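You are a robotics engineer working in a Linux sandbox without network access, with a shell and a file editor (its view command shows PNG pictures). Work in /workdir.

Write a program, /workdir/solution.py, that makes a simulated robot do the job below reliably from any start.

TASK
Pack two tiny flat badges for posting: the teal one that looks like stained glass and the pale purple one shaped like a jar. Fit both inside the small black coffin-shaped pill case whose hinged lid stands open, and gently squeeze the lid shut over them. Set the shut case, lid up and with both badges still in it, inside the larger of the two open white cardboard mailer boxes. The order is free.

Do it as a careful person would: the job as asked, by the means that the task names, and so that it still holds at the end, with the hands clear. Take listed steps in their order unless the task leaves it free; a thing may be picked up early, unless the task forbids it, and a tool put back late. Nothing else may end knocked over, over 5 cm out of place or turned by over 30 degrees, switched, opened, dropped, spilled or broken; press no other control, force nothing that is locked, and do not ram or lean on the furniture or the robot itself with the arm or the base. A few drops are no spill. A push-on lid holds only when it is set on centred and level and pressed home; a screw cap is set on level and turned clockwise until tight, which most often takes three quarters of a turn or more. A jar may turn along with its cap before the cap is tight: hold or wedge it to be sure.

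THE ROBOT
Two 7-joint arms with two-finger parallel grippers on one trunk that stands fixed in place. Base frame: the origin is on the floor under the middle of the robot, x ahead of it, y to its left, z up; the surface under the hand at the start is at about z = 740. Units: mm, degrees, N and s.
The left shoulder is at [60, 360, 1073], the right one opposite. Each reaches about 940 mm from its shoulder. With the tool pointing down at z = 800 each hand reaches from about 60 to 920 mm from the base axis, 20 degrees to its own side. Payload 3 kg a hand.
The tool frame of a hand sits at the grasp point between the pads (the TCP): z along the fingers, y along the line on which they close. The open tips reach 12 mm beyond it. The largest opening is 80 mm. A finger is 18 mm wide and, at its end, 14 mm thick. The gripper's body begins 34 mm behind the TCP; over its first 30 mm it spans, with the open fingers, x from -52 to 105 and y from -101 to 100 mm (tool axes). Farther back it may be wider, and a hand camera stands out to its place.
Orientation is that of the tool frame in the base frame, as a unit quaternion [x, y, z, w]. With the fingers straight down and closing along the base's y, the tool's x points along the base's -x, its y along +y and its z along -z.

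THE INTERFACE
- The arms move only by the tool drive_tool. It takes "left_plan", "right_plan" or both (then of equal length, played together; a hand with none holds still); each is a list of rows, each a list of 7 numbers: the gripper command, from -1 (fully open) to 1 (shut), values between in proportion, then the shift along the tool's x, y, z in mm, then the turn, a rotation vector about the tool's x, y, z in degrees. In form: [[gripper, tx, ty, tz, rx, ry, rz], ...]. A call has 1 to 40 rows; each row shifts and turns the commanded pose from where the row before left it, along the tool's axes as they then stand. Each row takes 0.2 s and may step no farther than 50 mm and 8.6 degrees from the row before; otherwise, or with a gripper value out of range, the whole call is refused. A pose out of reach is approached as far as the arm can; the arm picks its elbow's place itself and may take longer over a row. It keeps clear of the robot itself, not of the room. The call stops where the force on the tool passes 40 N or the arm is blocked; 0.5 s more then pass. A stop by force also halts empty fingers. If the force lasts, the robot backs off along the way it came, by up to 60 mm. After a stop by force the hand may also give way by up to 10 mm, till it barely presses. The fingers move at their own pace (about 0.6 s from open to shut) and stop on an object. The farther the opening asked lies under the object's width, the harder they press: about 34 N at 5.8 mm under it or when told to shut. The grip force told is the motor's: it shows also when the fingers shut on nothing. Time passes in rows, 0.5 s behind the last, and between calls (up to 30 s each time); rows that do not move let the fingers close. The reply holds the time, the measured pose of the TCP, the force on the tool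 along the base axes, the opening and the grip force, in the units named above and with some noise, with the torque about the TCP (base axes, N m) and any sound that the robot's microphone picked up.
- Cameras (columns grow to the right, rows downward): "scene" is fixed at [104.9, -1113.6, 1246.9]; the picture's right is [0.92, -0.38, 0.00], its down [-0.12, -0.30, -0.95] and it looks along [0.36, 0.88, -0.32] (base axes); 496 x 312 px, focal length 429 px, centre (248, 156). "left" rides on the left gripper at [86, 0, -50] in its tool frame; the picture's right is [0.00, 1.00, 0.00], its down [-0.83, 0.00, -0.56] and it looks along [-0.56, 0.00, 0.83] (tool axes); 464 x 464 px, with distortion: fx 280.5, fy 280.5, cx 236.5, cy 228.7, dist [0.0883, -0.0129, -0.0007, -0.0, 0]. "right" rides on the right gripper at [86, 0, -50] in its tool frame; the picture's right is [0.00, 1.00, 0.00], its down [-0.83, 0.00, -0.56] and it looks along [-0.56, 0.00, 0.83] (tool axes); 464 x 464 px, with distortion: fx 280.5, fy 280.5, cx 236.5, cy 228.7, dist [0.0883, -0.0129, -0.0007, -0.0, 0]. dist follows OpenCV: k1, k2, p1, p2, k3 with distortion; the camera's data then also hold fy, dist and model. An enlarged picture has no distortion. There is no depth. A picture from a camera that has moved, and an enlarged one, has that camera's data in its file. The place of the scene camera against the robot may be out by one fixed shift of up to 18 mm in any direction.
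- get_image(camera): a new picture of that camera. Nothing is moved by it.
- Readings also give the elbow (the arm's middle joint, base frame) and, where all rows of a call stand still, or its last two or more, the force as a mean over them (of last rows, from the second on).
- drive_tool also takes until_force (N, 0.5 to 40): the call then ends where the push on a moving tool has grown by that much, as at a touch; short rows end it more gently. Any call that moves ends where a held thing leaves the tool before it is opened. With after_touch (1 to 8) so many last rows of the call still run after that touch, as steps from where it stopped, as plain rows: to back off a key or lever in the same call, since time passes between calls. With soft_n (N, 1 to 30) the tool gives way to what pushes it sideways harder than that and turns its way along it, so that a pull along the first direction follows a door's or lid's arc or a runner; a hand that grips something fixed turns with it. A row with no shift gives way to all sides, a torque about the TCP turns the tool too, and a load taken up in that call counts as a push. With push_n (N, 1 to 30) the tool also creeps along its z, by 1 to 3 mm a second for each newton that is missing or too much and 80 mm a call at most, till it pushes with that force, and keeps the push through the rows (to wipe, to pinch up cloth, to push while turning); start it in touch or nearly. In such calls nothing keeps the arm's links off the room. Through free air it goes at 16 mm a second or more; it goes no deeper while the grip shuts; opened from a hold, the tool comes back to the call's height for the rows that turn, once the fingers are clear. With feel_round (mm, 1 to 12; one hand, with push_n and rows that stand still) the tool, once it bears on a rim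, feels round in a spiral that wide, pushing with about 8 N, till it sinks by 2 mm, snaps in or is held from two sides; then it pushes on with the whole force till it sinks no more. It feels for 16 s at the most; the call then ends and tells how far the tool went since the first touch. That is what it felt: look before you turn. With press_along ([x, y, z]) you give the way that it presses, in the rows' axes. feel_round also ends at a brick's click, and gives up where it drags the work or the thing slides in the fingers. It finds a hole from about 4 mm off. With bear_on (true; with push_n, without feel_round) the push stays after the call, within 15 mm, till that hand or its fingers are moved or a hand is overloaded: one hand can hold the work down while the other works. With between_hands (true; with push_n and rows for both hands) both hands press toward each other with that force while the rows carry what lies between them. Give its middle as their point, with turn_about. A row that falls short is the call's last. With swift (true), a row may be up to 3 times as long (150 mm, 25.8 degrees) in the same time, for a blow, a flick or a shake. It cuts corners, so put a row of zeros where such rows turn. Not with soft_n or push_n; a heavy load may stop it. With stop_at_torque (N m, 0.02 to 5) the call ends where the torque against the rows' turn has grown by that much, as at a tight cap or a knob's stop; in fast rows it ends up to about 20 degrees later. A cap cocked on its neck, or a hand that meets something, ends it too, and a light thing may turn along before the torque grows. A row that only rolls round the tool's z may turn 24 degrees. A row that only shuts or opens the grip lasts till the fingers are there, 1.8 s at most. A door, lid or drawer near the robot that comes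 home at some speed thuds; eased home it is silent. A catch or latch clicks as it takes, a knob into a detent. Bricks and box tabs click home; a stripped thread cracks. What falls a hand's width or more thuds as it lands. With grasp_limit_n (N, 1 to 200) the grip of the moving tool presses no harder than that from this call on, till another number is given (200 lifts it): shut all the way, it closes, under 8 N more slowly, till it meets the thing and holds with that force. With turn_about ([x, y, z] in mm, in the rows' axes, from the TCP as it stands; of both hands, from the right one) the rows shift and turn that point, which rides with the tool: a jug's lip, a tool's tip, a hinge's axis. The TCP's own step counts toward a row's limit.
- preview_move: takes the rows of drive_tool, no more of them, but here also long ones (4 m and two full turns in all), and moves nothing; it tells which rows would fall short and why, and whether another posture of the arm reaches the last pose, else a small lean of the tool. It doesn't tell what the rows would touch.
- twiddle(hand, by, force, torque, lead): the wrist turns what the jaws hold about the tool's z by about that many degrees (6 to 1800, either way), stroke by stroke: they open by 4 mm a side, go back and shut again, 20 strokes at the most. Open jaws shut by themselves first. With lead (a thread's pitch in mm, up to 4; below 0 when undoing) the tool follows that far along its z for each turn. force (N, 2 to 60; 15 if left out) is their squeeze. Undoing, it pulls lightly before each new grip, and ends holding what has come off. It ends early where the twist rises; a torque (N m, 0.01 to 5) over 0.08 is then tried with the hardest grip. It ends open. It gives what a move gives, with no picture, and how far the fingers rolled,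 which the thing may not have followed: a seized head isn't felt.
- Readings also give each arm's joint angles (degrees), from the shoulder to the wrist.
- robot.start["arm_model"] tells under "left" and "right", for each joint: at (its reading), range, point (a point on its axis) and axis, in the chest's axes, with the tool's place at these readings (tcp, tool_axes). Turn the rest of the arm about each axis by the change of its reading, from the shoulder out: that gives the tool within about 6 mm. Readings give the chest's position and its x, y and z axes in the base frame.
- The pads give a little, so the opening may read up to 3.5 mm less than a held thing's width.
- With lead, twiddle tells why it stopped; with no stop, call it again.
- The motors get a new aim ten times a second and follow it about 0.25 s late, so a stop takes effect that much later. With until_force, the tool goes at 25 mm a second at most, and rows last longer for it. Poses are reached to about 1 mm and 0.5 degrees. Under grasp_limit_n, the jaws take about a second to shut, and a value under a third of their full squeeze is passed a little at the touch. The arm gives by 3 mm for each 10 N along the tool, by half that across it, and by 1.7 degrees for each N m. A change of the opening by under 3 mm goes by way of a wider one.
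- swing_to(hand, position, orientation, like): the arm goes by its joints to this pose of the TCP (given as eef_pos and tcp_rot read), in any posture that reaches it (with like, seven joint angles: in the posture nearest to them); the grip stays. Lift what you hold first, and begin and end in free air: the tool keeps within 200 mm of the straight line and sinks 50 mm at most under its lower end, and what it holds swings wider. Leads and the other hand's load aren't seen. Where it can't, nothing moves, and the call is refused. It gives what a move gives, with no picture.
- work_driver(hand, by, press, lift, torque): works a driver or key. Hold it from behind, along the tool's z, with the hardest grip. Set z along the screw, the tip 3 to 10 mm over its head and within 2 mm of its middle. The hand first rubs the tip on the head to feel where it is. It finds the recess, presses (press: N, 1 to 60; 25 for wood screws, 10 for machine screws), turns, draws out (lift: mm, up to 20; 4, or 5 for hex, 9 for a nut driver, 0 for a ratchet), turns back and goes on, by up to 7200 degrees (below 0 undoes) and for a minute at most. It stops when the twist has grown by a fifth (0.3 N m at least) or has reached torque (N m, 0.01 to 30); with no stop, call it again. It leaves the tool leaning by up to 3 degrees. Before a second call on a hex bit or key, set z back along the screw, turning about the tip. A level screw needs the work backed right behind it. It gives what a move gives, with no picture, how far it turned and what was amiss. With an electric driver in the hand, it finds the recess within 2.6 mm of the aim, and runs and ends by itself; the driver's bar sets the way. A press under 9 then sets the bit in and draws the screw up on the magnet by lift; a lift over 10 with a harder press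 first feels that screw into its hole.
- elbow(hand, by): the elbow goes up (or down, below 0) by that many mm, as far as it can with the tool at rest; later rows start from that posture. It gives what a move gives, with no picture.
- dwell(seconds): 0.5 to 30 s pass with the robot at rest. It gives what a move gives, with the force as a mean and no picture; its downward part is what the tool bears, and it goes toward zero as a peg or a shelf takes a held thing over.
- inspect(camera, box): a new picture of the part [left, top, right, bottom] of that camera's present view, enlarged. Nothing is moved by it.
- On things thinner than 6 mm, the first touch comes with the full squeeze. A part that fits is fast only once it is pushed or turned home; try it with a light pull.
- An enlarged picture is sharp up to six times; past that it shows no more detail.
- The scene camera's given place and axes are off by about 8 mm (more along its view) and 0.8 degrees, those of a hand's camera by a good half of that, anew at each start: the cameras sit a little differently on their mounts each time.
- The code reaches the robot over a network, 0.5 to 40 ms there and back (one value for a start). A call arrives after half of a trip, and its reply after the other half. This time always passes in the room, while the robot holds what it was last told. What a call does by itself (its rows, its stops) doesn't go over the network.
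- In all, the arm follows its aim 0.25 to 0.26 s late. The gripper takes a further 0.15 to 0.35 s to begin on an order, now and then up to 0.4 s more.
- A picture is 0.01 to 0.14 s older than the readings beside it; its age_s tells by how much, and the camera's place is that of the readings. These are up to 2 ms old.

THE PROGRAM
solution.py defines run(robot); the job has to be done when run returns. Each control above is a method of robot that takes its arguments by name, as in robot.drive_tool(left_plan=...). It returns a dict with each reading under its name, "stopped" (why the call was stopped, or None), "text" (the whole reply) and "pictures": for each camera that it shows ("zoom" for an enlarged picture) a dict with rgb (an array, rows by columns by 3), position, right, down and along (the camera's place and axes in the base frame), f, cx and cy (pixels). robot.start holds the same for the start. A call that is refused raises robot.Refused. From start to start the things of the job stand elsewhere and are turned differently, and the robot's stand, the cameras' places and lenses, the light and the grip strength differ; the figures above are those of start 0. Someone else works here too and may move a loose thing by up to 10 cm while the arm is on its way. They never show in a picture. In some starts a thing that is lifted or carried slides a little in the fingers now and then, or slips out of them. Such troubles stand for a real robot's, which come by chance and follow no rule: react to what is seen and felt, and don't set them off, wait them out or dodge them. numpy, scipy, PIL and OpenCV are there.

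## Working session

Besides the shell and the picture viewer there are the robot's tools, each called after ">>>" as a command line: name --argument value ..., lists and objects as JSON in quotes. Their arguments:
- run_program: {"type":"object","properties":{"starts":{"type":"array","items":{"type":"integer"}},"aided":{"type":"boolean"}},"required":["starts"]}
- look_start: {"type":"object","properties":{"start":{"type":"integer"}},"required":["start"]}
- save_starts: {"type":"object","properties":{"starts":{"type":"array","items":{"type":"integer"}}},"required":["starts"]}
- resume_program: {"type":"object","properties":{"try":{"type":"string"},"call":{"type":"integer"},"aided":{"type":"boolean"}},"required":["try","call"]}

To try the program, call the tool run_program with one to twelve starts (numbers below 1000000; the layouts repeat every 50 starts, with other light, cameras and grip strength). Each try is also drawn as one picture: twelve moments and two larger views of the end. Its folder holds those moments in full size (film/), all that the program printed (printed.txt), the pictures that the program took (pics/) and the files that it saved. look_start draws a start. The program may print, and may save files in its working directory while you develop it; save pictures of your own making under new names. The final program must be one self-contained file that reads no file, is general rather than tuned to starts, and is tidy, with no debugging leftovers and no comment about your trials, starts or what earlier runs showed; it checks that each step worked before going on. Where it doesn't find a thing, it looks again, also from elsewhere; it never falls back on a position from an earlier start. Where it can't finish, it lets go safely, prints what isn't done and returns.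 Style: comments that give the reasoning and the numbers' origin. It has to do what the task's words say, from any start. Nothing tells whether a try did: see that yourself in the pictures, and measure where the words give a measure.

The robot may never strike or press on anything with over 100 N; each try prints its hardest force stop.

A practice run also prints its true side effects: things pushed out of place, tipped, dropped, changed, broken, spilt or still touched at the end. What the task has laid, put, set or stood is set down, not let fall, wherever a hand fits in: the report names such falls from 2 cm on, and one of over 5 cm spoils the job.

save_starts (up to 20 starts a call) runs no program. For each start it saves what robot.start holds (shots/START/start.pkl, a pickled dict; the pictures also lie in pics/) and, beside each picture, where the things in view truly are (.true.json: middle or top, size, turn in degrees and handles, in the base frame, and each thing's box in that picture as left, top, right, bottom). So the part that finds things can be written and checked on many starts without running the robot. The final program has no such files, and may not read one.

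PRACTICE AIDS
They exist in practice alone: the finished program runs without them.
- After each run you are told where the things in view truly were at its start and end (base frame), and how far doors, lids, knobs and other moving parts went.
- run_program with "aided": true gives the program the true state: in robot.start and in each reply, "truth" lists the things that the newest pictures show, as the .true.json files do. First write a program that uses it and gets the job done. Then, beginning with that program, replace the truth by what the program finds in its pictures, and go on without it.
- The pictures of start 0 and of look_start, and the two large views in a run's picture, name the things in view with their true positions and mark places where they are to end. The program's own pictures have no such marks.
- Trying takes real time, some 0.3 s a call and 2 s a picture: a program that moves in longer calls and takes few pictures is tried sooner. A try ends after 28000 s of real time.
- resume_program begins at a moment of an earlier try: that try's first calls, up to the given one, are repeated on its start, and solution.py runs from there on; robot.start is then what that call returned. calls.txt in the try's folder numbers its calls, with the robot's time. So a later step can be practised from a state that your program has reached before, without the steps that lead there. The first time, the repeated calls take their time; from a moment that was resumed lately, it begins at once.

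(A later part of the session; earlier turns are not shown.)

```bash
cd /workdir; cat src/d_plan.py src/e_hand.py
```

```text
# ---------------------------------------------------------------- poses and room

# From the arm's model: the last joint's axis lies 207 mm behind the TCP, the wrist 88 mm beside
# it, and the wrist stays between 205 and 719 mm from the shoulder. By swinging its elbow aside
# the arm can make do with 35 mm less, though not from every posture.
WRIST_BEHIND, WRIST_BESIDE, ARM_FOLDED, ARM_LENGTH, ELBOW_PLAY = 207.0, 88.0, 205.0, 719.0, 35.0
HOVER = 77.0  # this far above a grip, the camera's axis meets the thing
LOW_HOVER = 30.0  # the fingertips are still clear of the case's rim


@dataclass(frozen=True)
class Pose:
    """A pose of a hand: its TCP, the angles of pointing_down, and the fingers' opening."""

    tcp: np.ndarray
    yaw: float = 0.0
    pitch: float = 0.0
    roll: float = 0.0
    gap: float = 80.0

    @cached_property
    def axes(self):
        return pointing_down(self.yaw, self.pitch, self.roll)

    def points(self, tool_points):
        return tool_points @ self.axes.T + self.tcp

    def at(self, spot):
        """This pose, which is given in a thing's own frame, when the thing stands at spot."""
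        return replace(self, tcp=placed(self.tcp, spot), yaw=self.yaw + spot[3])

    def raised(self, by):
        return replace(self, tcp=self.tcp + by * UP)

    def at_height(self, z):
        return self.raised(z - self.tcp[2])

    def upright(self):
        """The pose with the fingers straight down and the wrist where it is."""
        return Pose(self.tcp - WRIST_BEHIND * self.axes[:, 2] * [1, 1, 0], self.yaw, gap=self.gap)

    def mixed(self, other, share):
        """The pose that share of the way to other, with other's opening."""
        return Pose(*[(1 - share) * getattr(self, key) + share * getattr(other, key)
                      for key in ("tcp", "yaw", "pitch", "roll")], other.gap)

    def steps(self, goal, length):
        """Poses on the straight way to goal, at most length and 8 degrees (a row's limit) apart."""
        swing = sum(abs(getattr(goal, key) - getattr(self, key)) for key in ("yaw", "pitch", "roll"))
        count = max(1, int(np.ceil(max(np.linalg.norm(goal.tcp - self.tcp) / length, swing / 8))))
        return [self.mixed(goal, (k + 1) / count) for k in range(count)]


def way_through(poses):
    return [pose for a, b in zip(poses, poses[1:]) for pose in a.steps(b, 15)]


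def camera_at(place, yaw, pitch):
    return Pose(place - pointing_down(yaw, pitch) @ CAMERA_AT, yaw, pitch)


def filled(ranges):
    """Points all through a block, 8 mm apart across and 18 along the fingers."""
    return block(*[np.linspace(a, b, int(np.ceil(abs(b - a) / pitch)) + 1)
                   for (a, b), pitch in zip(ranges, (8, 8, 18))])


@lru_cache(maxsize=None)
def hand_points(gap):
    return np.vstack([filled(ranges) for ranges in hand_blocks(gap)])


def distance_to(part):
    """A function that tells how far points are from a convex part; it errs on the near side."""
    faces = np.unique(ConvexHull(part).equations.round(4), axis=0)
    return lambda points: (points @ faces[:, :3].T + faces[:, 3]).max(axis=1)


class Room:
    """How much room there is beside the things of the height map, and round some loose parts."""

    def __init__(self, heights):
        self.grid, self.levels, self.solids, self.floor = heights.grid, heights.levels, [], TABLE
        # The map is good to 3 mm in height.
        self.free = np.array([self.inside(heights.top <= z - 3) for z in self.levels]
                             + [np.full(self.grid.shape, 100)], np.uint8)
        self.table, self.low = self.inside(heights.bare), self.inside(heights.top < TABLE + 30)

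    def inside(self, mask):
        return np.minimum(cv2.distanceTransform(mask.astype(np.uint8), cv2.DIST_L2, 5) * self.grid.cell, 100)

    def beside(self, parts, floor=TABLE):
        """This room with those parts in it, for work on a surface at the height floor."""
        room = copy.copy(self)
        room.solids, room.floor = self.solids + [distance_to(part) for part in parts], floor
        return room

    def around(self, points):
        # What stands under 7 mm high on the floor is print, shadow or as flat.
        level = np.searchsorted(self.levels, np.maximum(points[:, 2], self.floor + 11)) - 1
        level[points[:, 2] > self.levels[-1] + 6] = -1
        rows, columns = np.clip(np.rint(self.grid.index(points)).astype(int), 0,
                                np.array(self.grid.shape) - 1).T
        room = float(self.free[level, rows, columns].min())
        return min([room] + [solid(points).min() for solid in self.solids if room > 0])

    def clearance(self, *poses):
        return min(self.around(pose.points(hand_points(round(pose.gap)))) for pose in poses)

    def on_table(self, points):
        """How far these points, which stand on the table, are from anything but bare table."""
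        return min(float(self.grid.read(self.table, points).min()), self.around(points))


# ---------------------------------------------------------------- ways to do each step


@dataclass(frozen=True)
class Way:
    """The poses that a step takes, in the frame of the thing handled, and points on the lines
    of sight that it needs. The drawback counts against the way's room, in mm."""

    drawback: float
    poses: tuple
    sight: np.ndarray = None

    def at(self, spot):
        return [pose.at(spot) for pose in self.poses]


def tip_at(point, yaw, pitch=0.0, roll=0.0, gap=80.0, across=0.0):
    """The pose with the fingertips at point: their middle, or the spot so far across from it."""
    return Pose(point - pointing_down(yaw, pitch, roll) @ [0, across, TIP], yaw, pitch, roll, gap)


def standing(point, yaw, pitch, gap):
    """The pose with the fingertips over point and their lower edge on its level."""
    return tip_at(point + 8.8 * abs(np.sin(np.radians(pitch))) * UP, yaw, pitch, gap=gap)


def badge_ways():
    """Square across its width a badge holds; gripped askew, it can shoot out of the fingers.
    A slight lean lifts the camera or the motor over a tall neighbour."""
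    rim = np.array([13 * heading(angle) + 5 * UP for angle in range(0, 360, 45)])
    for yaw, askew, pitch, gap in itertools.product((0, 180), (0, -15, 15), (0, -5, 5), (38, 29)):
        pose = standing(np.zeros(3), yaw + askew, pitch, gap)
        sight = np.linspace(rim, pose.raised(LOW_HOVER).points(CAMERA_AT), 16).reshape(-1, 3)
        yield Way(abs(askew) / 5 + abs(pitch) / 2 + (38 - gap) / 3, (pose,), sight)


def nudge_ways():
    """The shut fingers on top of a badge. Held flat, they may overlap it by a third only;
    leaning far, to get under an overhang, they must have their lower edge on it."""
    stands = [*itertools.product((0, -4, 4), (0, -6, 6, -11, 11)), *itertools.product((-15, -28), (8, 2))]
    for yaw, (pitch, off) in itertools.product(range(0, 360, 15), stands):
        yield Way(abs(pitch) / 2 + abs(off), (standing(off * heading(yaw) + 2.5 * UP, yaw, pitch, 0),))


def squeezing(side, gap, out=0.0):
    """The hand astride the open case and rolled by 25 degrees: the low finger backs the front
    wall 8 mm above the table, the high one folds the lid over and ends on top of it."""
    return tip_at(np.array([20.0, 15.0, 8.0]) + out * heading(5), 5 - 90 * side, 0, 25 * side, gap,
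                  side * gap / 2)


def hook_ways():
    """One finger of the open hand in the widest part of the tray, where it fits at any yaw.
    The gripper's body then reaches only 54 mm beyond it."""
    tray, lid = map(distance_to, case_parts((0, 0, 0, 0, LID_OPEN)))
    for yaw, side, roll, pitch in itertools.product(range(0, 360, 15), (1, -1), (0, 12), (0, -15)):
        pose = tip_at(np.array([-1.0, 10.0, 9.0]), yaw, pitch, side * roll, 80, side * (40 + PAD / 2))
        other_finger = pose.points(filled(finger_blocks(80)[0 if side > 0 else 3]))
        if lid(pose.points(hand_points(80))).min() > 4 and tray(other_finger).min() > 10:
            yield Way(roll / 4 - pitch / 4, (pose,))


BADGE_WAYS, NUDGE_WAYS = list(badge_ways()), list(nudge_ways())
# The fingers close along the case, where they have room to let go; from the front the camera sees in.
LAY_WAYS = [Way(drawback, (tip_at(np.array([-0.5, 5.0, CASE_FLOOR]), yaw, gap=26),))
            for drawback, yaw in ((0, 180), (4, 0))]
# Coming down 4.5 mm out, the fingertips pass the front rim and the lid's edge with 3.5 to spare.
SQUEEZE_WAYS = [Way(0, (squeezing(side, 80, 4.5), squeezing(side, 56), squeezing(side, 32)))
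                for side in (1, -1)]
# One pad lies flat on the front wall of the leg, the other meets the back shoulder right opposite.
LIFT_WAYS = [Way(0, (tip_at(np.array([-2.1, 5.1, 10.0]), yaw, gap=58),)) for yaw in (81, -99)]
# Inside the tray the fingers would jam at an opening of 52. At 44 they have 4 mm of play at each
# narrow end, and steer it. Their tips stay 9.5 mm up, clear of two badges.
CAGE_WAYS = [Way(drawback, tuple(tip_at(np.array([0.6, 1.0, 9.5]), yaw, gap=gap) for gap in (20, 44)))
             for drawback, yaw in ((0, 180), (2, 0))]
HOOK_WAYS = list(hook_ways())


def open_ways(ways, spot, hands, room, margin=5.0):
    """Each (score, hand, way) that can be done with that margin when the thing is at spot."""
    for way in ways:
        poses = way.at(spot)
        able = [hand for hand in hands if hand.reaches(*poses, spare=5 + margin)]
        if not able or (clearance := room.clearance(*poses)) < margin:
            continue
        if way.sight is None or room.around(placed(way.sight, spot)) >= min(margin, 6):
            # The first 6 mm of room count threefold, and more than 16 make a way no better.
            score = min(clearance, 16) + 2 * min(clearance, 6) - way.drawback
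            yield from ((score, hand, way) for hand in able)


def is_open(*arguments):
    return next(open_ways(*arguments), None) is not None


def spots_round(spot, reach, turns, room, spare):
    """Spots on the table with spare mm of it bare all round, the nearest first; a degree of turn
    counts as half a mm."""
    steps = np.arange(-reach, reach + 1, 8.0)
    moves = block(steps, steps, turns)
    moves = moves[room.grid.read(room.table, spot[:2] + moves[:, :2]) > spare]
    for dx, dy, dyaw in moves[np.argsort(np.hypot(*moves.T[:2]) + np.abs(moves[:, 2]) / 2)]:
        yield np.r_[spot[0] + dx, spot[1] + dy, TABLE, spot[3] + dyaw, spot[4:]]


def along(outline, pace):
    """Points all along a closed outline."""
    ends = zip(outline, np.roll(outline, -1, axis=0))
    return np.vstack([np.linspace(a, b, int(np.linalg.norm(b - a) / pace) + 2) for a, b in ends])


CASE_FOOT = along(prism(CASE_OUTLINE, 0, 0)[:6], 6.0)


def stow_ways(box, load, slid, hand):
    """Each (score, pose in the box's frame) that sets the held case into the box.

    The gripper's body is longer than the box, so it comes to rest across the rim, with the case
    1 cm over the floor. Camera and motor then have to fit between the two flaps.
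    """
    ends = [distance_to(plate) for plate in box_ends()]
    points = np.vstack([hand_points(46), load.shape + [slid, 0, 0]])
    for yaw, pitch, shift in itertools.product((0, 180), (0, 3, 6, 9), range(-32, 33, 2)):
        pose = Pose(np.array([shift, 0.0, 0.0]), yaw, pitch, gap=46)
        pose = pose.raised(BOX_DEPTH - pose.points(block((-21, 21), [0], [-34]))[:, 2].min())
        spare = min(hand.spare_reach(pose.at(box).raised(up)) for up in (0, 150))
        if spare > 2 and (room := min(end(pose.points(points)).min() for end in ends)) > 0:
            yield room + min(spare, 12) / 3 - pitch / 5, pose


def plan_drag(case, options, room, turns, will_do):
    """How to slide the open case over bare table to the nearest spot that will do, by one of
    the options (hand, way): that option and the spots on the way, or None."""
    lid = along(case_parts((0, 0, 0, 0, LID_OPEN))[1][:6], 12.0)
    # Where it stands the map may show less room than the 4 mm asked for on the way.
    foot_room, lid_room = min(room.on_table(placed(CASE_FOOT, case)), 4), min(room.around(placed(lid, case)), 4)
    for goal in spots_round(case, 176, turns, room, 26) if options else ():
        within_play = np.linalg.norm((goal - case)[:4] * [1, 1, 0, 0.5]) < 15  # the fingers would not move it
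        if within_play or room.on_table(placed(CASE_FOOT, goal)) < 8 or not will_do(goal):
            continue
        for via in ((case + goal) / 2, np.r_[goal[:3], case[3:]]):
            track = np.vstack([np.linspace(case, via, 12), np.linspace(via, goal, 12)])
            if all(room.on_table(placed(CASE_FOOT, spot)) >= foot_room
                   and room.around(placed(lid, spot)) >= lid_room for spot in track):
                for hand, way in options:
                    poses = [way.poses[-1].at(spot) for spot in track]
                    if hand.reaches(*poses) and room.clearance(*poses) >= 4:
                        return hand, way, (via, goal)
    return None


def plan_nudge(badge, options, room, packers):
    """The stroke, by one of the options (hand, way), that leaves a badge easiest to take, and best
    by one of the packers: that option and the goal, or None. A badge lags behind the fingertips
    by a tenth of the way, so that it would be left behind by strokes much over 30 mm."""
    hands = {hand for hand, _ in options} | set(packers)

    def worth(goal):
        scores = [score + 10 * (hand in packers) for score, hand, _ in open_ways(BADGE_WAYS, goal, hands, room, 6)]
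        # Where one stroke is not enough, it should gain room and turn the badge square to the hand.
        askew = min(abs(wrapped(way.at(badge)[0].yaw - goal[3], 180)) for _, way in options)
        return (max(scores, default=0) + room.on_table(goal[None, :3]) / 5 - askew / 10
                - abs(goal[3] - badge[3]) / 30)

    least = min(room.on_table(badge[None, :3]), 10)
    goals = spots_round(badge, 24, (0, -12, 12, -25, 25, -40, 40, -60, 60), room, 14) if options else ()
    for goal in sorted(goals, key=worth, reverse=True):
        track = np.linspace(badge, goal, 8)
        for hand, way in options if room.on_table(track[:, :3]) >= least and np.any(goal != badge) else ():
            poses = [way.at(spot)[0] for spot in track]
            if hand.reaches(*poses) and all(room.clearance(pose) >= 2 for pose in poses[::-1]):
                return hand, way, goal
    return None


def detour(room, start, end):
    """A corner for the way from start to end that keeps a load over low ground, where it can be
    picked up again if it slips: each mm over tall things counts tenfold."""
    def cost(via):
        legs = [np.linspace(a, b, 25) for a, b in ((start[:2], via), (via, end[:2]))]
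        return sum(np.linalg.norm(leg[-1] - leg[0]) * (1 + 9 * np.mean(room.grid.read(room.low, leg) < 30))
                   for leg in legs)

    across = (end - start)[1::-1] * [1, -1]
    return min((start[:2] + ahead * (end - start)[:2] + aside * across for ahead in (0.5, 0.2, 0.35, 0.65, 0.8)
                for aside in np.arange(-0.5, 0.51, 0.05)), key=cost)


# ---------------------------------------------------------------- the hands

# Where each camera looks the table over from, at z = 1090: x, y, and the tool's yaw and pitch.
# The spots lie about 100 mm apart and out of line, so that edges of any direction show parallax.
SURVEY = {
    "left": ((330, 200, -20, 15), (420, 90, 0, 25), (340, -30, -20, 12), (480, -20, 20, 18),
             (520, 130, 0, 25), (620, 70, -20, 18), (620, 230, -70, 25), (740, 70, -110, 25),
             (740, 210, -90, 25), (500, 280, -50, 20)),
    "right": ((330, -400, 20, 15), (420, -290, 0, 25), (340, -150, 25, 12), (450, -50, 45, 18),
              (540, -130, 0, 25), (560, -270, -20, 18), (650, -160, 20, 15), (750, -130, 110, 25),
              (780, -300, 95, 25), (650, -400, 60, 22), (500, -450, 30, 20)),
}


@dataclass
class Load:
    """What a hand holds: its name, the way it was taken, where from, its corners in the tool
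    frame, the opening under which it cannot be between the pads, and a picture of the grip."""

    name: str
    way: Way
    origin: np.ndarray
    shape: np.ndarray
    least_gap: float
    picture: View
    unsure: bool = False  # it has slid or knocked against something, and must be taken anew

    def slid(self, view):
        """How far it has slid along the tool's x since the grip, by the pattern on its top;
        None if that pattern no longer shows. The oval badge may also roll between the pads."""
        def pattern(view, half, rolled):
            log = np.log(view.rgb.astype(np.float32) + 10)
            log += 2 * (log - log.mean(axis=2, keepdims=True))  # gloss changes the tint the least
            detail = blurred(log, 0.7) - blurred(log, 2.5)
            # With the contrast evened out, a shadow's edge counts no more than a printed line.
            detail /= np.sqrt(blurred((detail ** 2).mean(axis=2), 2.5) + 0.04 ** 2)[..., None]
            return view.flatten(detail, Grid(-half, half, 0.5), self.shape[:, 2].min(),
                                axes=view.axes @ turn("z", rolled), origin=view.tcp)

        half = (0.35 * np.ptp(self.shape[:, :2], axis=0)).clip(0, 20)
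        field = pattern(view, half + [14, 2], 0)
        match = np.max([cv2.matchTemplate(field, pattern(self.picture, half, rolled), cv2.TM_CCOEFF_NORMED)
                        for rolled in range(-24, 25, 6)], axis=(0, 2))
        return match.argmax() * 0.5 - 14 if match.max() > 0.33 else None


class Dropped(Stuck):
    """The hand's load has left the fingers."""

    def __init__(self, load, where):
        super().__init__(f"the {load.name} slipped out of the fingers")
        self.load, self.where = load, where


class Hand:
    """One arm with its gripper and its camera."""

    def __init__(self, robot, name):
        self.robot, self.name = robot, name
        self.side = 1 if name == "left" else -1
        self.shoulder = np.add(robot.start["chest position"], robot.start["arm_model"][name]["point"][0])
        self.rest = Pose(np.array([420.0, 480.0 * self.side, 1080.0]))
        self.mount, self.load = None, None
        self.read(robot.start)
        self.aim = self.pose

    def read(self, reply):
        axes = Rotation.from_quat(reply[f"{self.name}_tcp_rot"]).as_matrix()
        yaw, pitch, roll = Rotation.from_matrix(axes @ np.diag([-1, 1, -1])).as_euler("ZYX", degrees=True)
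        self.pose = self.unwound(Pose(np.array(reply[f"{self.name}_eef_pos"], float), yaw, pitch, -roll,
                                      reply[f"{self.name}_finger_gap"]))

    def easy_yaw(self, point):
        """The tool's yaw with the last joint in the middle of its range of 164 degrees each way."""
        return bearing(point - self.shoulder) - 45 * self.side

    def unwound(self, pose):
        middle = self.easy_yaw(pose.tcp)
        return replace(pose, yaw=middle + wrapped(pose.yaw - middle))

    def stretch(self, pose):
        """How far the wrist is from the shoulder at pose."""
        along = pose.axes[:, 2]
        back = self.shoulder - pose.tcp + WRIST_BEHIND * along
        return np.hypot(back @ along, np.linalg.norm(np.cross(back, along)) - WRIST_BESIDE)

    def spare_reach(self, pose):
        """How many mm the arm has to spare at pose; below 0 also if the last joint lacks range."""
        if abs(wrapped(pose.yaw - self.easy_yaw(pose.tcp))) > 142:
            return -100.0
        stretch = self.stretch(pose)
        return min(ARM_LENGTH - stretch, stretch - ARM_FOLDED + ELBOW_PLAY)

    def unfolded(self, pose):
        """The pose, leaned away from the shoulder if the elbow would otherwise meet its stop.
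        Only down at the table, where the fingers must stay as planned, does it count on its play."""
        least = ARM_FOLDED - np.interp(pose.tcp[2], (TABLE + 20, TABLE + 50), (ELBOW_PLAY, 0))
        ahead, aside, _ = heading(bearing(pose.tcp - self.shoulder) - pose.yaw)
        leans = (replace(pose, pitch=pose.pitch + by * ahead, roll=pose.roll + by * aside)
                 for by in np.arange(0, 30, 0.5))
        return next((lean for lean in leans if self.stretch(lean) >= least), pose)

    def reaches(self, *poses, spare=7):
        return all(self.spare_reach(pose) > spare for pose in poses)

    def drive(self, *goals, step=45.0, **options):
        """Move straight through the goals, step mm a row, and come to rest. Gives the reply."""
        rows, last = [], self.aim
        for goal in goals:
            grip = 1.0 if self.load else float(np.clip(1 - goal.gap / 40, -1, 1))
            for stage in map(self.unfolded, last.steps(self.unwound(goal), step)):
                for pose in last.steps(stage, step + 1):
                    spin = Rotation.from_matrix(last.axes.T @ pose.axes).as_rotvec(degrees=True)
                    rows.append([grip, *map(float, last.axes.T @ (pose.tcp - last.tcp)), *map(float, spin)])
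                    last = pose
            rows.append([grip] + [0.0] * 6)  # the arm follows a row late and would cut the corner
        for first in range(0, len(rows), 40):
            reply = self.robot.drive_tool(**{f"{self.name}_plan": rows[first:first + 40]}, **options)
            if reply["stopped"]:
                break
        self.read(reply)
        # Rows count from the commanded pose, which the readings miss by a millimetre either way.
        arrived = np.linalg.norm(self.pose.tcp - last.tcp) < 10 and abs(self.pose.yaw - last.yaw) < 3
        trusted = np.linalg.norm(self.pose.tcp - last.tcp) < 2.5 and not reply["stopped"]
        self.aim = replace(self.pose.mixed(last, 0.5 * trusted), gap=last.gap)
        if self.load and self.pose.gap < self.load.least_gap:
            load, self.load = self.load, None
            raise Dropped(load, self.pose.tcp)
        if not arrived and not (reply["stopped"] and "until_force" in options):
            raise Stuck(f"the {self.name} hand did not get to {last.tcp.round()}")
        return reply

    def ease(self, goal):
        """Go to goal at 25 mm/s, ready to stop at a touch; 3 N is five times the force's noise."""
        if self.drive(goal, step=5, until_force=3)["stopped"]:
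            if self.load:
                self.load.unsure = True
            raise Stuck(f"the {self.name} hand met something at {self.pose.tcp.round()}")

    def touch_down(self, goal, early):
        """Feel for what the hand should come to rest on at goal, or up to early mm above it."""
        self.ease(goal.raised(early + 2))
        if not self.drive(goal.raised(-6), step=0.4, until_force=2)["stopped"]:
            raise Stuck(f"the {self.name} hand found nothing to rest on at {goal.tcp.round()}")

    def set_gap(self, gap, **options):
        """Move only the fingers. They may begin up to 0.75 s late."""
        self.drive(*[replace(self.aim, gap=gap)] * 2, **options)

    def grip(self, name, way, spot, parts, force, gaps):
        """Shut on the thing at spot; the opening must then lie within gaps."""
        self.set_gap(0, grasp_limit_n=force)
        gap = self.pose.gap
        if not gaps[0] < gap < gaps[1]:
            self.set_gap(way.poses[0].gap)
            raise Stuck(f"the fingers shut to {gap} mm, which is not the {name}")
        shape = (np.vstack(parts) - self.pose.tcp) @ self.pose.axes
        self.load = Load(name, way, spot, shape, gaps[0], self.look())
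        self.aim = replace(self.aim, gap=gap)

    def release(self):
        """Open by 5.5 mm: clear of the pads' give, and no wider, for there are walls near."""
        self.load = None
        self.set_gap(self.pose.gap + 5.5)

    def look(self):
        picture = self.robot.get_image(camera=self.name)["pictures"][self.name]
        mount = np.zeros(6) if self.mount is None else self.mount
        view = View(picture, mount, self.pose.tcp, self.pose.axes, self.pose.gap)
        if self.load:
            view.hide(self.load.shape)
        return view

    def survey(self, shift):
        """Pictures from this hand's survey spots, all moved by shift. They go far above all things."""
        views = []
        for x, y, yaw, pitch in SURVEY[self.name]:
            self.drive(camera_at(np.array([x, y, 1090.0]) + shift, yaw, pitch))
            views.append(self.look())
        self.drive(self.rest)
        if self.mount is None:
            self.mount = calibrate(views)
        if self.mount is None:
            raise Stuck(f"the {self.name} camera's pictures show too little to calibrate it")
        return views
```

```bash
cd /workdir; cat src/f_job.py
```

```text
# ---------------------------------------------------------------- the job

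CASE = "pill case"
SURVEY_SHIFTS = ((0, 0, 0), (-35, 40, 20), (-20, -40, -20))


class Job:
    """What is known of the things, and the steps that pack them."""

    def __init__(self, robot):
        self.left, self.right = Hand(robot, "left"), Hand(robot, "right")
        self.hands = [self.right, self.left]  # the right one first: the mailer is on its side
        self.room = self.case = self.box = None
        self.loose = {TEAL: None, JAR: None}  # the badges that are not in the case, and their spots
        self.shut = self.boxed = False
        self.lost_at = {}  # where each thing was last lost sight of
        self.missing = set()  # things to look round for there
        self.lost_at_case = set()  # badges that were last over the open case
        self.fallen = set()  # badges that may lie face down
        self.first_look = None  # the first survey's pictures, and the loose parts in them
        self.first_room = None
        self.map_in_doubt = False
        self.surveys = 0  # since the last step that worked
        self.approach, self.failed = None, []  # the step's ways and tool yaw; those that went wrong

    # ------------------------------------------------------------ looking

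    def survey(self):
        """Look the whole table over. If that does not help, the next survey does so from other spots."""
        shift = np.array(SURVEY_SHIFTS[self.surveys % len(SURVEY_SHIFTS)])
        self.surveys += 1
        for hand in self.hands:
            self.cross(hand, hand.rest)
        views = self.left.survey(shift) + self.right.survey(shift * [1, -1, 1])
        case, score = find_case(views, [0 if self.shut else LID_OPEN])
        self.case = case if score > 0.68 else None  # other black things on the table get up to 0.64
        for kind in self.loose:
            self.loose[kind] = self.seek_badge(kind, views)
        heights = HeightMap(views, self.loose_parts())
        self.room, self.box, self.map_in_doubt = Room(heights), find_box(views, heights), False
        for kind in [kind for kind, badge in self.loose.items() if badge is None]:
            if self.first_look and not shift.any():
                self.loose[kind] = find_fallen(*self.first_look, views, self.loose_parts(), heights)
            if self.loose[kind] is None and kind in self.lost_at_case:
                print(f"The {kind} shows nowhere else, so it lies in the case, hidden or face down.")
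                del self.loose[kind]
        if self.first_look is None:
            self.first_look, self.first_room = (views, self.loose_parts()), self.room

    def seek_badge(self, kind, views, near=None):
        """A badge by its print, or else by its back: a dark spot near where it was lost, on table
        that was bare at first. The shaded corners at the feet of other things are not."""
        badge = find_badge(views, kind, near)
        if badge is None and kind in self.lost_at:
            room = self.first_room.beside(self.loose_parts(but=kind))
            badge = find_badge(views, BACK, self.lost_at[kind],
                               lambda spot: room.on_table(np.r_[spot, TABLE][None]) > 7)
            self.fallen.add(kind)
        return badge

    def unknown(self):
        things = {CASE: self.case, "mailer": self.box, **self.loose}
        held = [hand.load.name for hand in self.hands if hand.load]
        return [name for name, spot in things.items() if spot is None and name not in held]

    def loose_parts(self, but=None):
        parts = [] if self.case is None or but == CASE else case_parts(self.case)
        return parts + [part for kind, badge in self.loose.items() if badge is not None and kind != but
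                        for part in badge_parts(badge)]

    def room_for(self, name, floor=TABLE):
        return self.room.beside(self.loose_parts(but=name), floor)

    def spot(self, name):
        return self.case if name == CASE else self.loose[name]

    def note(self, name, spot):
        if name == CASE:
            self.case = spot
        else:
            self.loose[name] = spot

    def lose(self, name, near):
        if name != CASE and self.case is not None and np.linalg.norm(near[:2] - self.case[:2]) < 30:
            self.lost_at_case.add(name)
        self.note(name, None)
        self.lost_at[name] = near
        self.missing.add(name)

    def sight(self, name, views, near):
        """Where the pictures show a badge or the case, at or round near; else None."""
        if name == CASE:
            case, score = fit_case(views, near)
            if score < 0.8:  # the shut case fits nearly as well end for end, so the near fit has a lead
                case, score = max((case, score), find_case(views, [near[4]], near, near[2]),
                                  key=lambda fit: fit[1] + 0.1 * (fit[0] is case and score > 0.54))
            return case if score > 0.54 else None
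        if len(views) > 1:
            return self.seek_badge(name, views, near)
        badge, score = measure_badge(views[0], near, near[2])
        # One picture gives the turn of so round a thing to 10 degrees only.
        if abs(wrapped(badge[3] - near[3], 180)) < 25:
            badge[3] = near[3]
        return badge if score > 0.6 else None

    def check_on(self, name, hand, spot):
        """Measure a thing from where the hand is now. Gives the picture."""
        view = hand.look()
        self.note(name, self.sight(name, [view], spot))
        if self.spot(name) is None:
            self.lose(name, spot)
        return view

    def look_round(self, name):
        """Look for a thing from three sides round where it was."""
        self.missing.remove(name)
        near = self.lost_at[name]
        hand = max(self.hands, key=lambda hand: (bool(hand.load), hand.spare_reach(
            Pose(near[:3], hand.easy_yaw(near[:3])))))
        views, toward = [], bearing(hand.shoulder - near[:3])
        for side, away in ((-70, 70), (0, 110), (70, 70)):
            place = np.r_[near[:2], 1030] + away * heading(toward + side)
            self.go(hand, camera_at(place, toward + 180 + side, 12))
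            views.append(hand.look())
        if name != CASE and self.case is not None and any(lies_in(self.case, name, view) for view in views):
            del self.loose[name]
        elif name == CASE and self.shut and any(holds_case(self.box, view) for view in views):
            self.boxed = True
        else:
            self.note(name, self.sight(name, views, near))

    # ------------------------------------------------------------ moving

    def cross(self, hand, goal):
        """Up, across at the lowest height that leaves 15 mm of room all round, and down to goal."""
        goal = hand.unwound(goal)
        gap = hand.aim.gap if hand.load else goal.gap
        points = np.vstack([hand_points(round(gap))] + ([hand.load.shape] if hand.load else []))
        room = self.room and self.room_for(None)
        corners = [hand.aim, goal]
        if hand.load and hand.load.name != CASE:
            middle = hand.aim.mixed(goal, 0.5)
            corners.insert(1, replace(middle, tcp=np.r_[detour(room, hand.aim.tcp, goal.tcp), middle.tcp[2]]))
        for z in itertools.count(min(hand.aim.tcp[2], goal.tcp[2]), 15):
            route = [pose.at_height(max(z, pose.tcp[2])) for pose in corners]
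            if not hand.reaches(*map(hand.unfolded, way_through(route))):  # a lean swings the wrist wide
                route[1:-1] = [route[0].upright(), route[-1].upright()]
            if not room or all(room.around(pose.raised(-15).points(points)) >= 15 for pose in way_through(route)):
                break
        hand.drive(*route, step=30 if hand.load else 45)
        hand.drive(goal, step=25)

    def go(self, hand, goal):
        for other in self.hands:
            if other is not hand and np.linalg.norm(other.pose.tcp - other.rest.tcp) > 20:
                self.cross(other, other.rest)
        self.cross(hand, goal)

    def options(self, name, ways, spot, hands, margin):
        """Each (hand, way) that has room, the best first. One that went wrong before comes later:
        another yaw gives another view, with the glare and the shadows elsewhere."""
        def merit(option):
            score, _, way = option
            return score - 3 * sum(tried is ways and abs(wrapped(way.at(spot)[0].yaw - yaw)) < 30
                                   for tried, yaw in filter(None, self.failed))

        options = open_ways(ways, spot, hands, self.room_for(name, spot[2]), margin)
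        return [option[1:] for option in sorted(options, key=merit, reverse=True)]

    def choose(self, name, ways, spot, hands):
        for hand, way in self.options(name, ways, spot, hands, 2.0):
            return hand, way
        self.map_in_doubt = True
        raise Stuck(f"no hand has room at the {name}")

    def home_in(self, name, hand, ways, way):
        """Come down over a thing. It is measured from where the camera sees it best, and just
        before the fingers get there a last look makes sure of it. Gives its spot and that look."""
        spot = self.spot(name)
        self.go(hand, way.at(spot)[0].raised(HOVER))
        self.approach = (ways, hand.aim.yaw)
        if name != CASE and spot[2] > TABLE:  # it does not stand out from its ground; the grip will tell
            return spot, None
        self.check_on(name, hand, spot)
        seen = self.spot(name)
        if seen is None or np.linalg.norm(seen[:2] - spot[:2]) > 5 or abs(wrapped(seen[3] - spot[3])) > 4:
            raise Stuck(f"the {name} is not where it was")
        hand.ease(way.at(seen)[0].raised(LOW_HOVER))
        view = hand.look()
        if name == CASE and case_shows([view], seen) < 0.42 or (
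                name != CASE and measure_badge(view, seen, seen[2])[1] < 0.5):
            self.lose(name, seen)
            raise Stuck(f"the {name} is no longer under the hand")
        return seen, view

    def rise(self, hand, by=HOVER):
        """Straight up, slowly at first, while the fingers are among things."""
        hand.drive(hand.aim.raised(25), step=8)
        hand.drive(hand.aim.raised(by - 25), step=20)

    # ------------------------------------------------------------ the steps

    def suits(self, case, margin):
        """Whether all that is left to do can be done with the case at this spot."""
        needs = [(LIFT_WAYS, [self.right])] + [(SQUEEZE_WAYS, self.hands)] * (not self.shut)
        if not all(is_open(ways, case, hands, self.room, margin) for ways, hands in needs):
            return False
        return all(self.packers(kind, case, margin) or self.cornered(kind, case) for kind in self.loose)

    def cornered(self, kind, case):
        """Whether a badge cannot be gripped wherever the case is, and the case at that spot
        does not hinder nudging it."""
        badge = self.loose[kind]
        if badge is None or is_open(BADGE_WAYS, badge, self.hands, self.room.beside([], badge[2]), 4):
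            return False
        return (is_open(NUDGE_WAYS, badge, self.hands, self.room.beside(case_parts(case)), 4)
                or not is_open(NUDGE_WAYS, badge, self.hands, self.room, 4))

    def packers(self, kind, case, margin=2.0):
        """The hands that can bring this badge into the case at that spot."""
        holders = [hand for hand in self.hands if hand.load and hand.load.name == kind]
        hands = [hand for hand in holders or self.hands if is_open(LAY_WAYS, case, [hand], self.room, margin)]
        if holders or not hands:
            return hands
        room = self.room.beside(case_parts(case), self.loose[kind][2])
        return [hand for hand in hands if is_open(BADGE_WAYS, self.loose[kind], [hand], room, min(margin, 4))]

    def in_the_open(self, badge):
        """Whether a badge at this spot is out of the case's way and easy to take."""
        return (self.case is None or np.linalg.norm(badge[:2] - self.case[:2]) > 110) and is_open(
            BADGE_WAYS, badge, [self.right], self.room.beside([], badge[2]), 12)

    def way_to_slide(self):
        """How to slide the open case to where there is room to work on it, or None. If the fingers
        cannot get in along it, one finger first pulls it out of its corner; it may turn as it comes."""
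        room = self.room_for(CASE)

        def steerable(spot, margin):
            return np.linalg.norm(spot[:2] - self.case[:2]) > 24 and all(
                is_open(CAGE_WAYS, spot + [0, 0, 0, turned, 0], self.hands, room, margin)
                for turned in (-20, 0, 20))

        means = [(CAGE_WAYS, range(-120, 121, 12), self.suits)]
        if not is_open(CAGE_WAYS, self.case, self.hands, room, 12):
            means.append((HOOK_WAYS, [0], steerable))
        for (ways, turns, will_do), margin in itertools.product(means, (14, 9)):
            options = self.options(CASE, ways, self.case, self.hands, 3.0)[:12]
            if plan := plan_drag(self.case, options, room, turns, lambda spot: will_do(spot, margin)):
                return ways, *plan
        return None

    def slide_case(self, ways, hand, way, track):
        case, _ = self.home_in(CASE, hand, ways, way)
        entry, pulling = way.at(case)[0], way.at(case)[-1]
        hand.ease(entry)
        hand.set_gap(pulling.gap)
        for spot in track:
            hand.ease(way.at(spot)[-1])
            self.case = spot
        hand.set_gap(entry.gap)
        self.rise(hand)
        self.check_on(CASE, hand, self.case)

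    def fetch_badge(self):
        """Take a badge that can go straight into the case, or else one that the other hand can
        put down in the open. Failing that, one has to be nudged out of its corner."""
        choices = [(kind, self.packers(kind, self.case)) for kind in self.loose]
        choices += [(kind, self.hands) for kind, badge in self.loose.items() if not self.in_the_open(badge)]
        for kind, hands in choices:
            for hand, way in self.options(kind, BADGE_WAYS, self.loose[kind], hands, 3.0):
                return self.pick_badge(kind, hand, way)
        return self.nudge_badge(next(iter(self.loose)))

    def nudge_badge(self, kind):
        badge = self.loose[kind]
        packers = [hand for hand in self.hands if is_open(LAY_WAYS, self.case, [hand], self.room, 2.0)]
        options = self.options(kind, NUDGE_WAYS, badge, self.hands, 2.0)[:24]
        plan = plan_nudge(badge, options, self.room_for(kind), packers)
        if plan is None or badge[2] > TABLE:
            self.map_in_doubt = True
            raise Stuck(f"no hand has room at the {kind}")
        hand, way, goal = plan
        pose = way.at(badge)[0]
        self.go(hand, pose.raised(LOW_HOVER))
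        self.approach = (NUDGE_WAYS, hand.aim.yaw)
        self.lose(kind, badge)  # afterwards it is measured anew
        hand.touch_down(pose, early=2)
        if hand.pose.tcp[2] < pose.tcp[2] - 1.9:  # the bare table is 2.5 lower, the thinner badge 0.5
            raise Stuck(f"the {kind} is not under the fingertips")
        hand.drive(way.at(goal)[0].at_height(hand.aim.tcp[2]), step=3, push_n=5)
        self.rise(hand)

    def pick_badge(self, kind, hand, way):
        direct = hand in self.packers(kind, self.case)
        badge, _ = self.home_in(kind, hand, BADGE_WAYS, way)
        self.lose(kind, badge)  # if the grip fails, it has to be looked for
        hand.touch_down(way.at(badge)[0], early=2 if badge[2] == TABLE else 6)
        # 10 N hold 3 g with ease. A badge is 19 to 24 mm between the pads, less their give.
        hand.grip(kind, way, badge, badge_parts(badge), 10, (13, 27))
        self.missing.remove(kind)
        self.lost_at_case.discard(kind)
        held = measure_badge(hand.load.picture, badge, badge[2])[0] if badge[2] == TABLE else badge
        off_middle = abs((held[:3] - hand.pose.tcp) @ hand.pose.axes[:, 0]) > 5.5
        hand.load.unsure = off_middle or not direct
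        self.rise(hand, 40)

    def lay_badge(self, hand):
        kind = hand.load.name
        _, way = self.choose(CASE, LAY_WAYS, self.case, [hand])
        case, view = self.home_in(CASE, hand, LAY_WAYS, way)
        slid = hand.load.slid(view)
        if slid is None and kind in self.fallen:  # its back is plain
            slid = 0.0
        if slid is None or abs(slid) > 3.5:
            hand.load.unsure = True
            raise Stuck(f"the {kind} has slid in the fingers")
        # The badge has 4 mm to spare each way and the fingers 3, so they share the correction.
        pose = way.at(case)[0]
        pose = replace(pose, tcp=pose.tcp - pose.axes[:, 0] * slid * 0.45)
        hand.touch_down(pose, early=7)  # it may come to lie on the other badge
        hand.release()
        del self.loose[kind]
        self.rise(hand)
        view = self.check_on(CASE, hand, case)
        if self.case is not None and not lies_in(self.case, kind, view):
            self.lose(kind, case[:4])
            raise Stuck(f"the {kind} does not show in the case")

    def squeeze_lid(self):
        hand, way = self.choose(CASE, SQUEEZE_WAYS, self.case, self.hands)
        case, _ = self.home_in(CASE, hand, SQUEEZE_WAYS, way)
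        side = np.sign(way.poses[0].roll)
        hand.ease(way.at(case)[0])
        # The low finger stays put while the other closes in small steps; the catch takes near 36.
        for gap in (72, 65, 58, 52, 47, 42, 38, 34, 31, 28):
            pose = squeezing(side, gap).at(case)
            clicked = "click" in hand.drive(pose, pose, step=2, grasp_limit_n=12)["text"]
            if clicked:
                break
        hand.set_gap(hand.pose.gap + 10)
        self.rise(hand)
        self.check_on(CASE, hand, np.r_[case[:4], 0])
        if self.case is None:
            self.lost_at[CASE] = np.r_[case[:4], 0 if clicked else LID_OPEN]
        self.shut = clicked
        if not clicked:
            raise Stuck("the lid did not click")

    def lift_case(self):
        reachable = is_open(LIFT_WAYS, self.case, [self.right], self.room, 2.0)
        hand, way = self.choose(CASE, LIFT_WAYS, self.case, [self.right] if reachable else self.hands)
        case, _ = self.home_in(CASE, hand, LIFT_WAYS, way)
        hand.ease(way.at(case)[0])
        hand.grip(CASE, way, case, case_parts(case), 20, (30, 46))  # it is 40.6 wide there
        self.case = None
        self.rise(hand, 40)

    def stow_case(self, hand):
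        def best_pose(slid):
            options = list(stow_ways(self.box, hand.load, slid, hand))
            if not options:
                raise Stuck("the hand cannot bring the case into the mailer")
            return max(options, key=lambda option: option[0])[1].at(self.box)

        slid = 0.0
        self.go(hand, best_pose(slid).raised(125))
        for height in (125, 80):  # the case over the flaps, and between them
            hand.ease(best_pose(slid).raised(height))
            view = hand.look()
            box, support = fit_box([view], self.box)
            if support < 0.5 or np.linalg.norm(box[:2] - self.box[:2]) > 8:
                self.box = None
                raise Stuck("the mailer is not where it was")
            self.box, slid = box, hand.load.slid(view)
            if slid is None or abs(slid) > 10:
                hand.load.unsure = True
                raise Stuck("the case has slid in the fingers")
        pose = best_pose(slid)
        hand.ease(pose.raised(55))
        hand.touch_down(pose, early=6)
        hand.release()
        self.rise(hand, 125)
        self.boxed = holds_case(self.box, hand.look())
        if not self.boxed:
            self.lose(CASE, np.r_[self.box[:2], TABLE, self.box[3], 0])

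    def put_down(self, hand):
        """Set the load on free table, near where it was taken from."""
        load, room = hand.load, self.room_for(hand.load.name)

        def will_do(spot):
            if not is_open([load.way], spot, [hand], room, 9):
                return False
            if load.name == CASE:
                return room.on_table(placed(CASE_FOOT, spot)) > 10 and self.suits(spot, 9)
            return room.around(spot[None, :3]) > 40 and self.in_the_open(spot)

        spot = next(filter(will_do, spots_round(load.origin, 320, (0, -45, 45, 90), room, 30)), load.origin)
        pose = load.way.at(spot)[0]
        self.go(hand, pose.raised(40))
        hand.touch_down(pose, early=20)
        hand.release()
        self.note(load.name, spot)
        self.rise(hand)
        self.check_on(load.name, hand, spot)

    def can_deliver(self, hand):
        if self.unknown() or hand.load.unsure:
            return False
        return hand is self.right if hand.load.name == CASE else hand in self.packers(hand.load.name, self.case)

    def next_step(self):
        holder = next((hand for hand in self.hands if hand.load), None)
        if self.missing:
            return self.look_round(min(self.missing))
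        if holder and not self.can_deliver(holder):
            return self.put_down(holder)
        if not holder and (self.unknown() or self.map_in_doubt):
            return self.survey()
        if holder and holder.load.name == CASE:
            self.stow_case(holder)
        elif holder:
            self.lay_badge(holder)
        elif self.shut:
            self.lift_case()
        elif not self.suits(self.case, 5) and (plan := self.way_to_slide()):
            self.slide_case(*plan)
        elif self.loose:
            self.fetch_badge()
        else:
            self.squeeze_lid()
        self.surveys = 0

    def finish(self):
        """Work until the case is in the mailer, or trying again no longer helps. After a setback
        the next step follows from what is known then."""
        for _ in range(60):
            self.approach = None
            try:
                self.next_step()
            except Stuck as why:
                print(f"Setback: {why}.")
                self.failed.append(self.approach)
                if isinstance(why, Dropped):
                    self.lose(why.load.name, np.r_[why.where[:2], TABLE, why.load.origin[3:]])
            if self.boxed or len(self.failed) > 15 or self.surveys > len(SURVEY_SHIFTS):
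                return

    def clear_hands(self):
        for hand in self.hands:
            try:
                if hand.load:
                    self.put_down(hand)
                self.cross(hand, hand.rest)
            except Stuck as why:
                print(f"Could not clear the {hand.name} hand: {why}.")


def run(robot):
    job = Job(robot)
    job.finish()
    job.clear_hands()
    undone = [] if job.boxed else [f"the {name} was not found" for name in job.unknown()]
    undone += [f"the {kind} is not in the case" for kind in job.loose]
    undone += ["the lid is not shut"] * (not job.shut) + ["the case is not in the mailer"] * (not job.boxed)
    print("Not done: " + "; ".join(undone) + "." if undone else "Done.")
```

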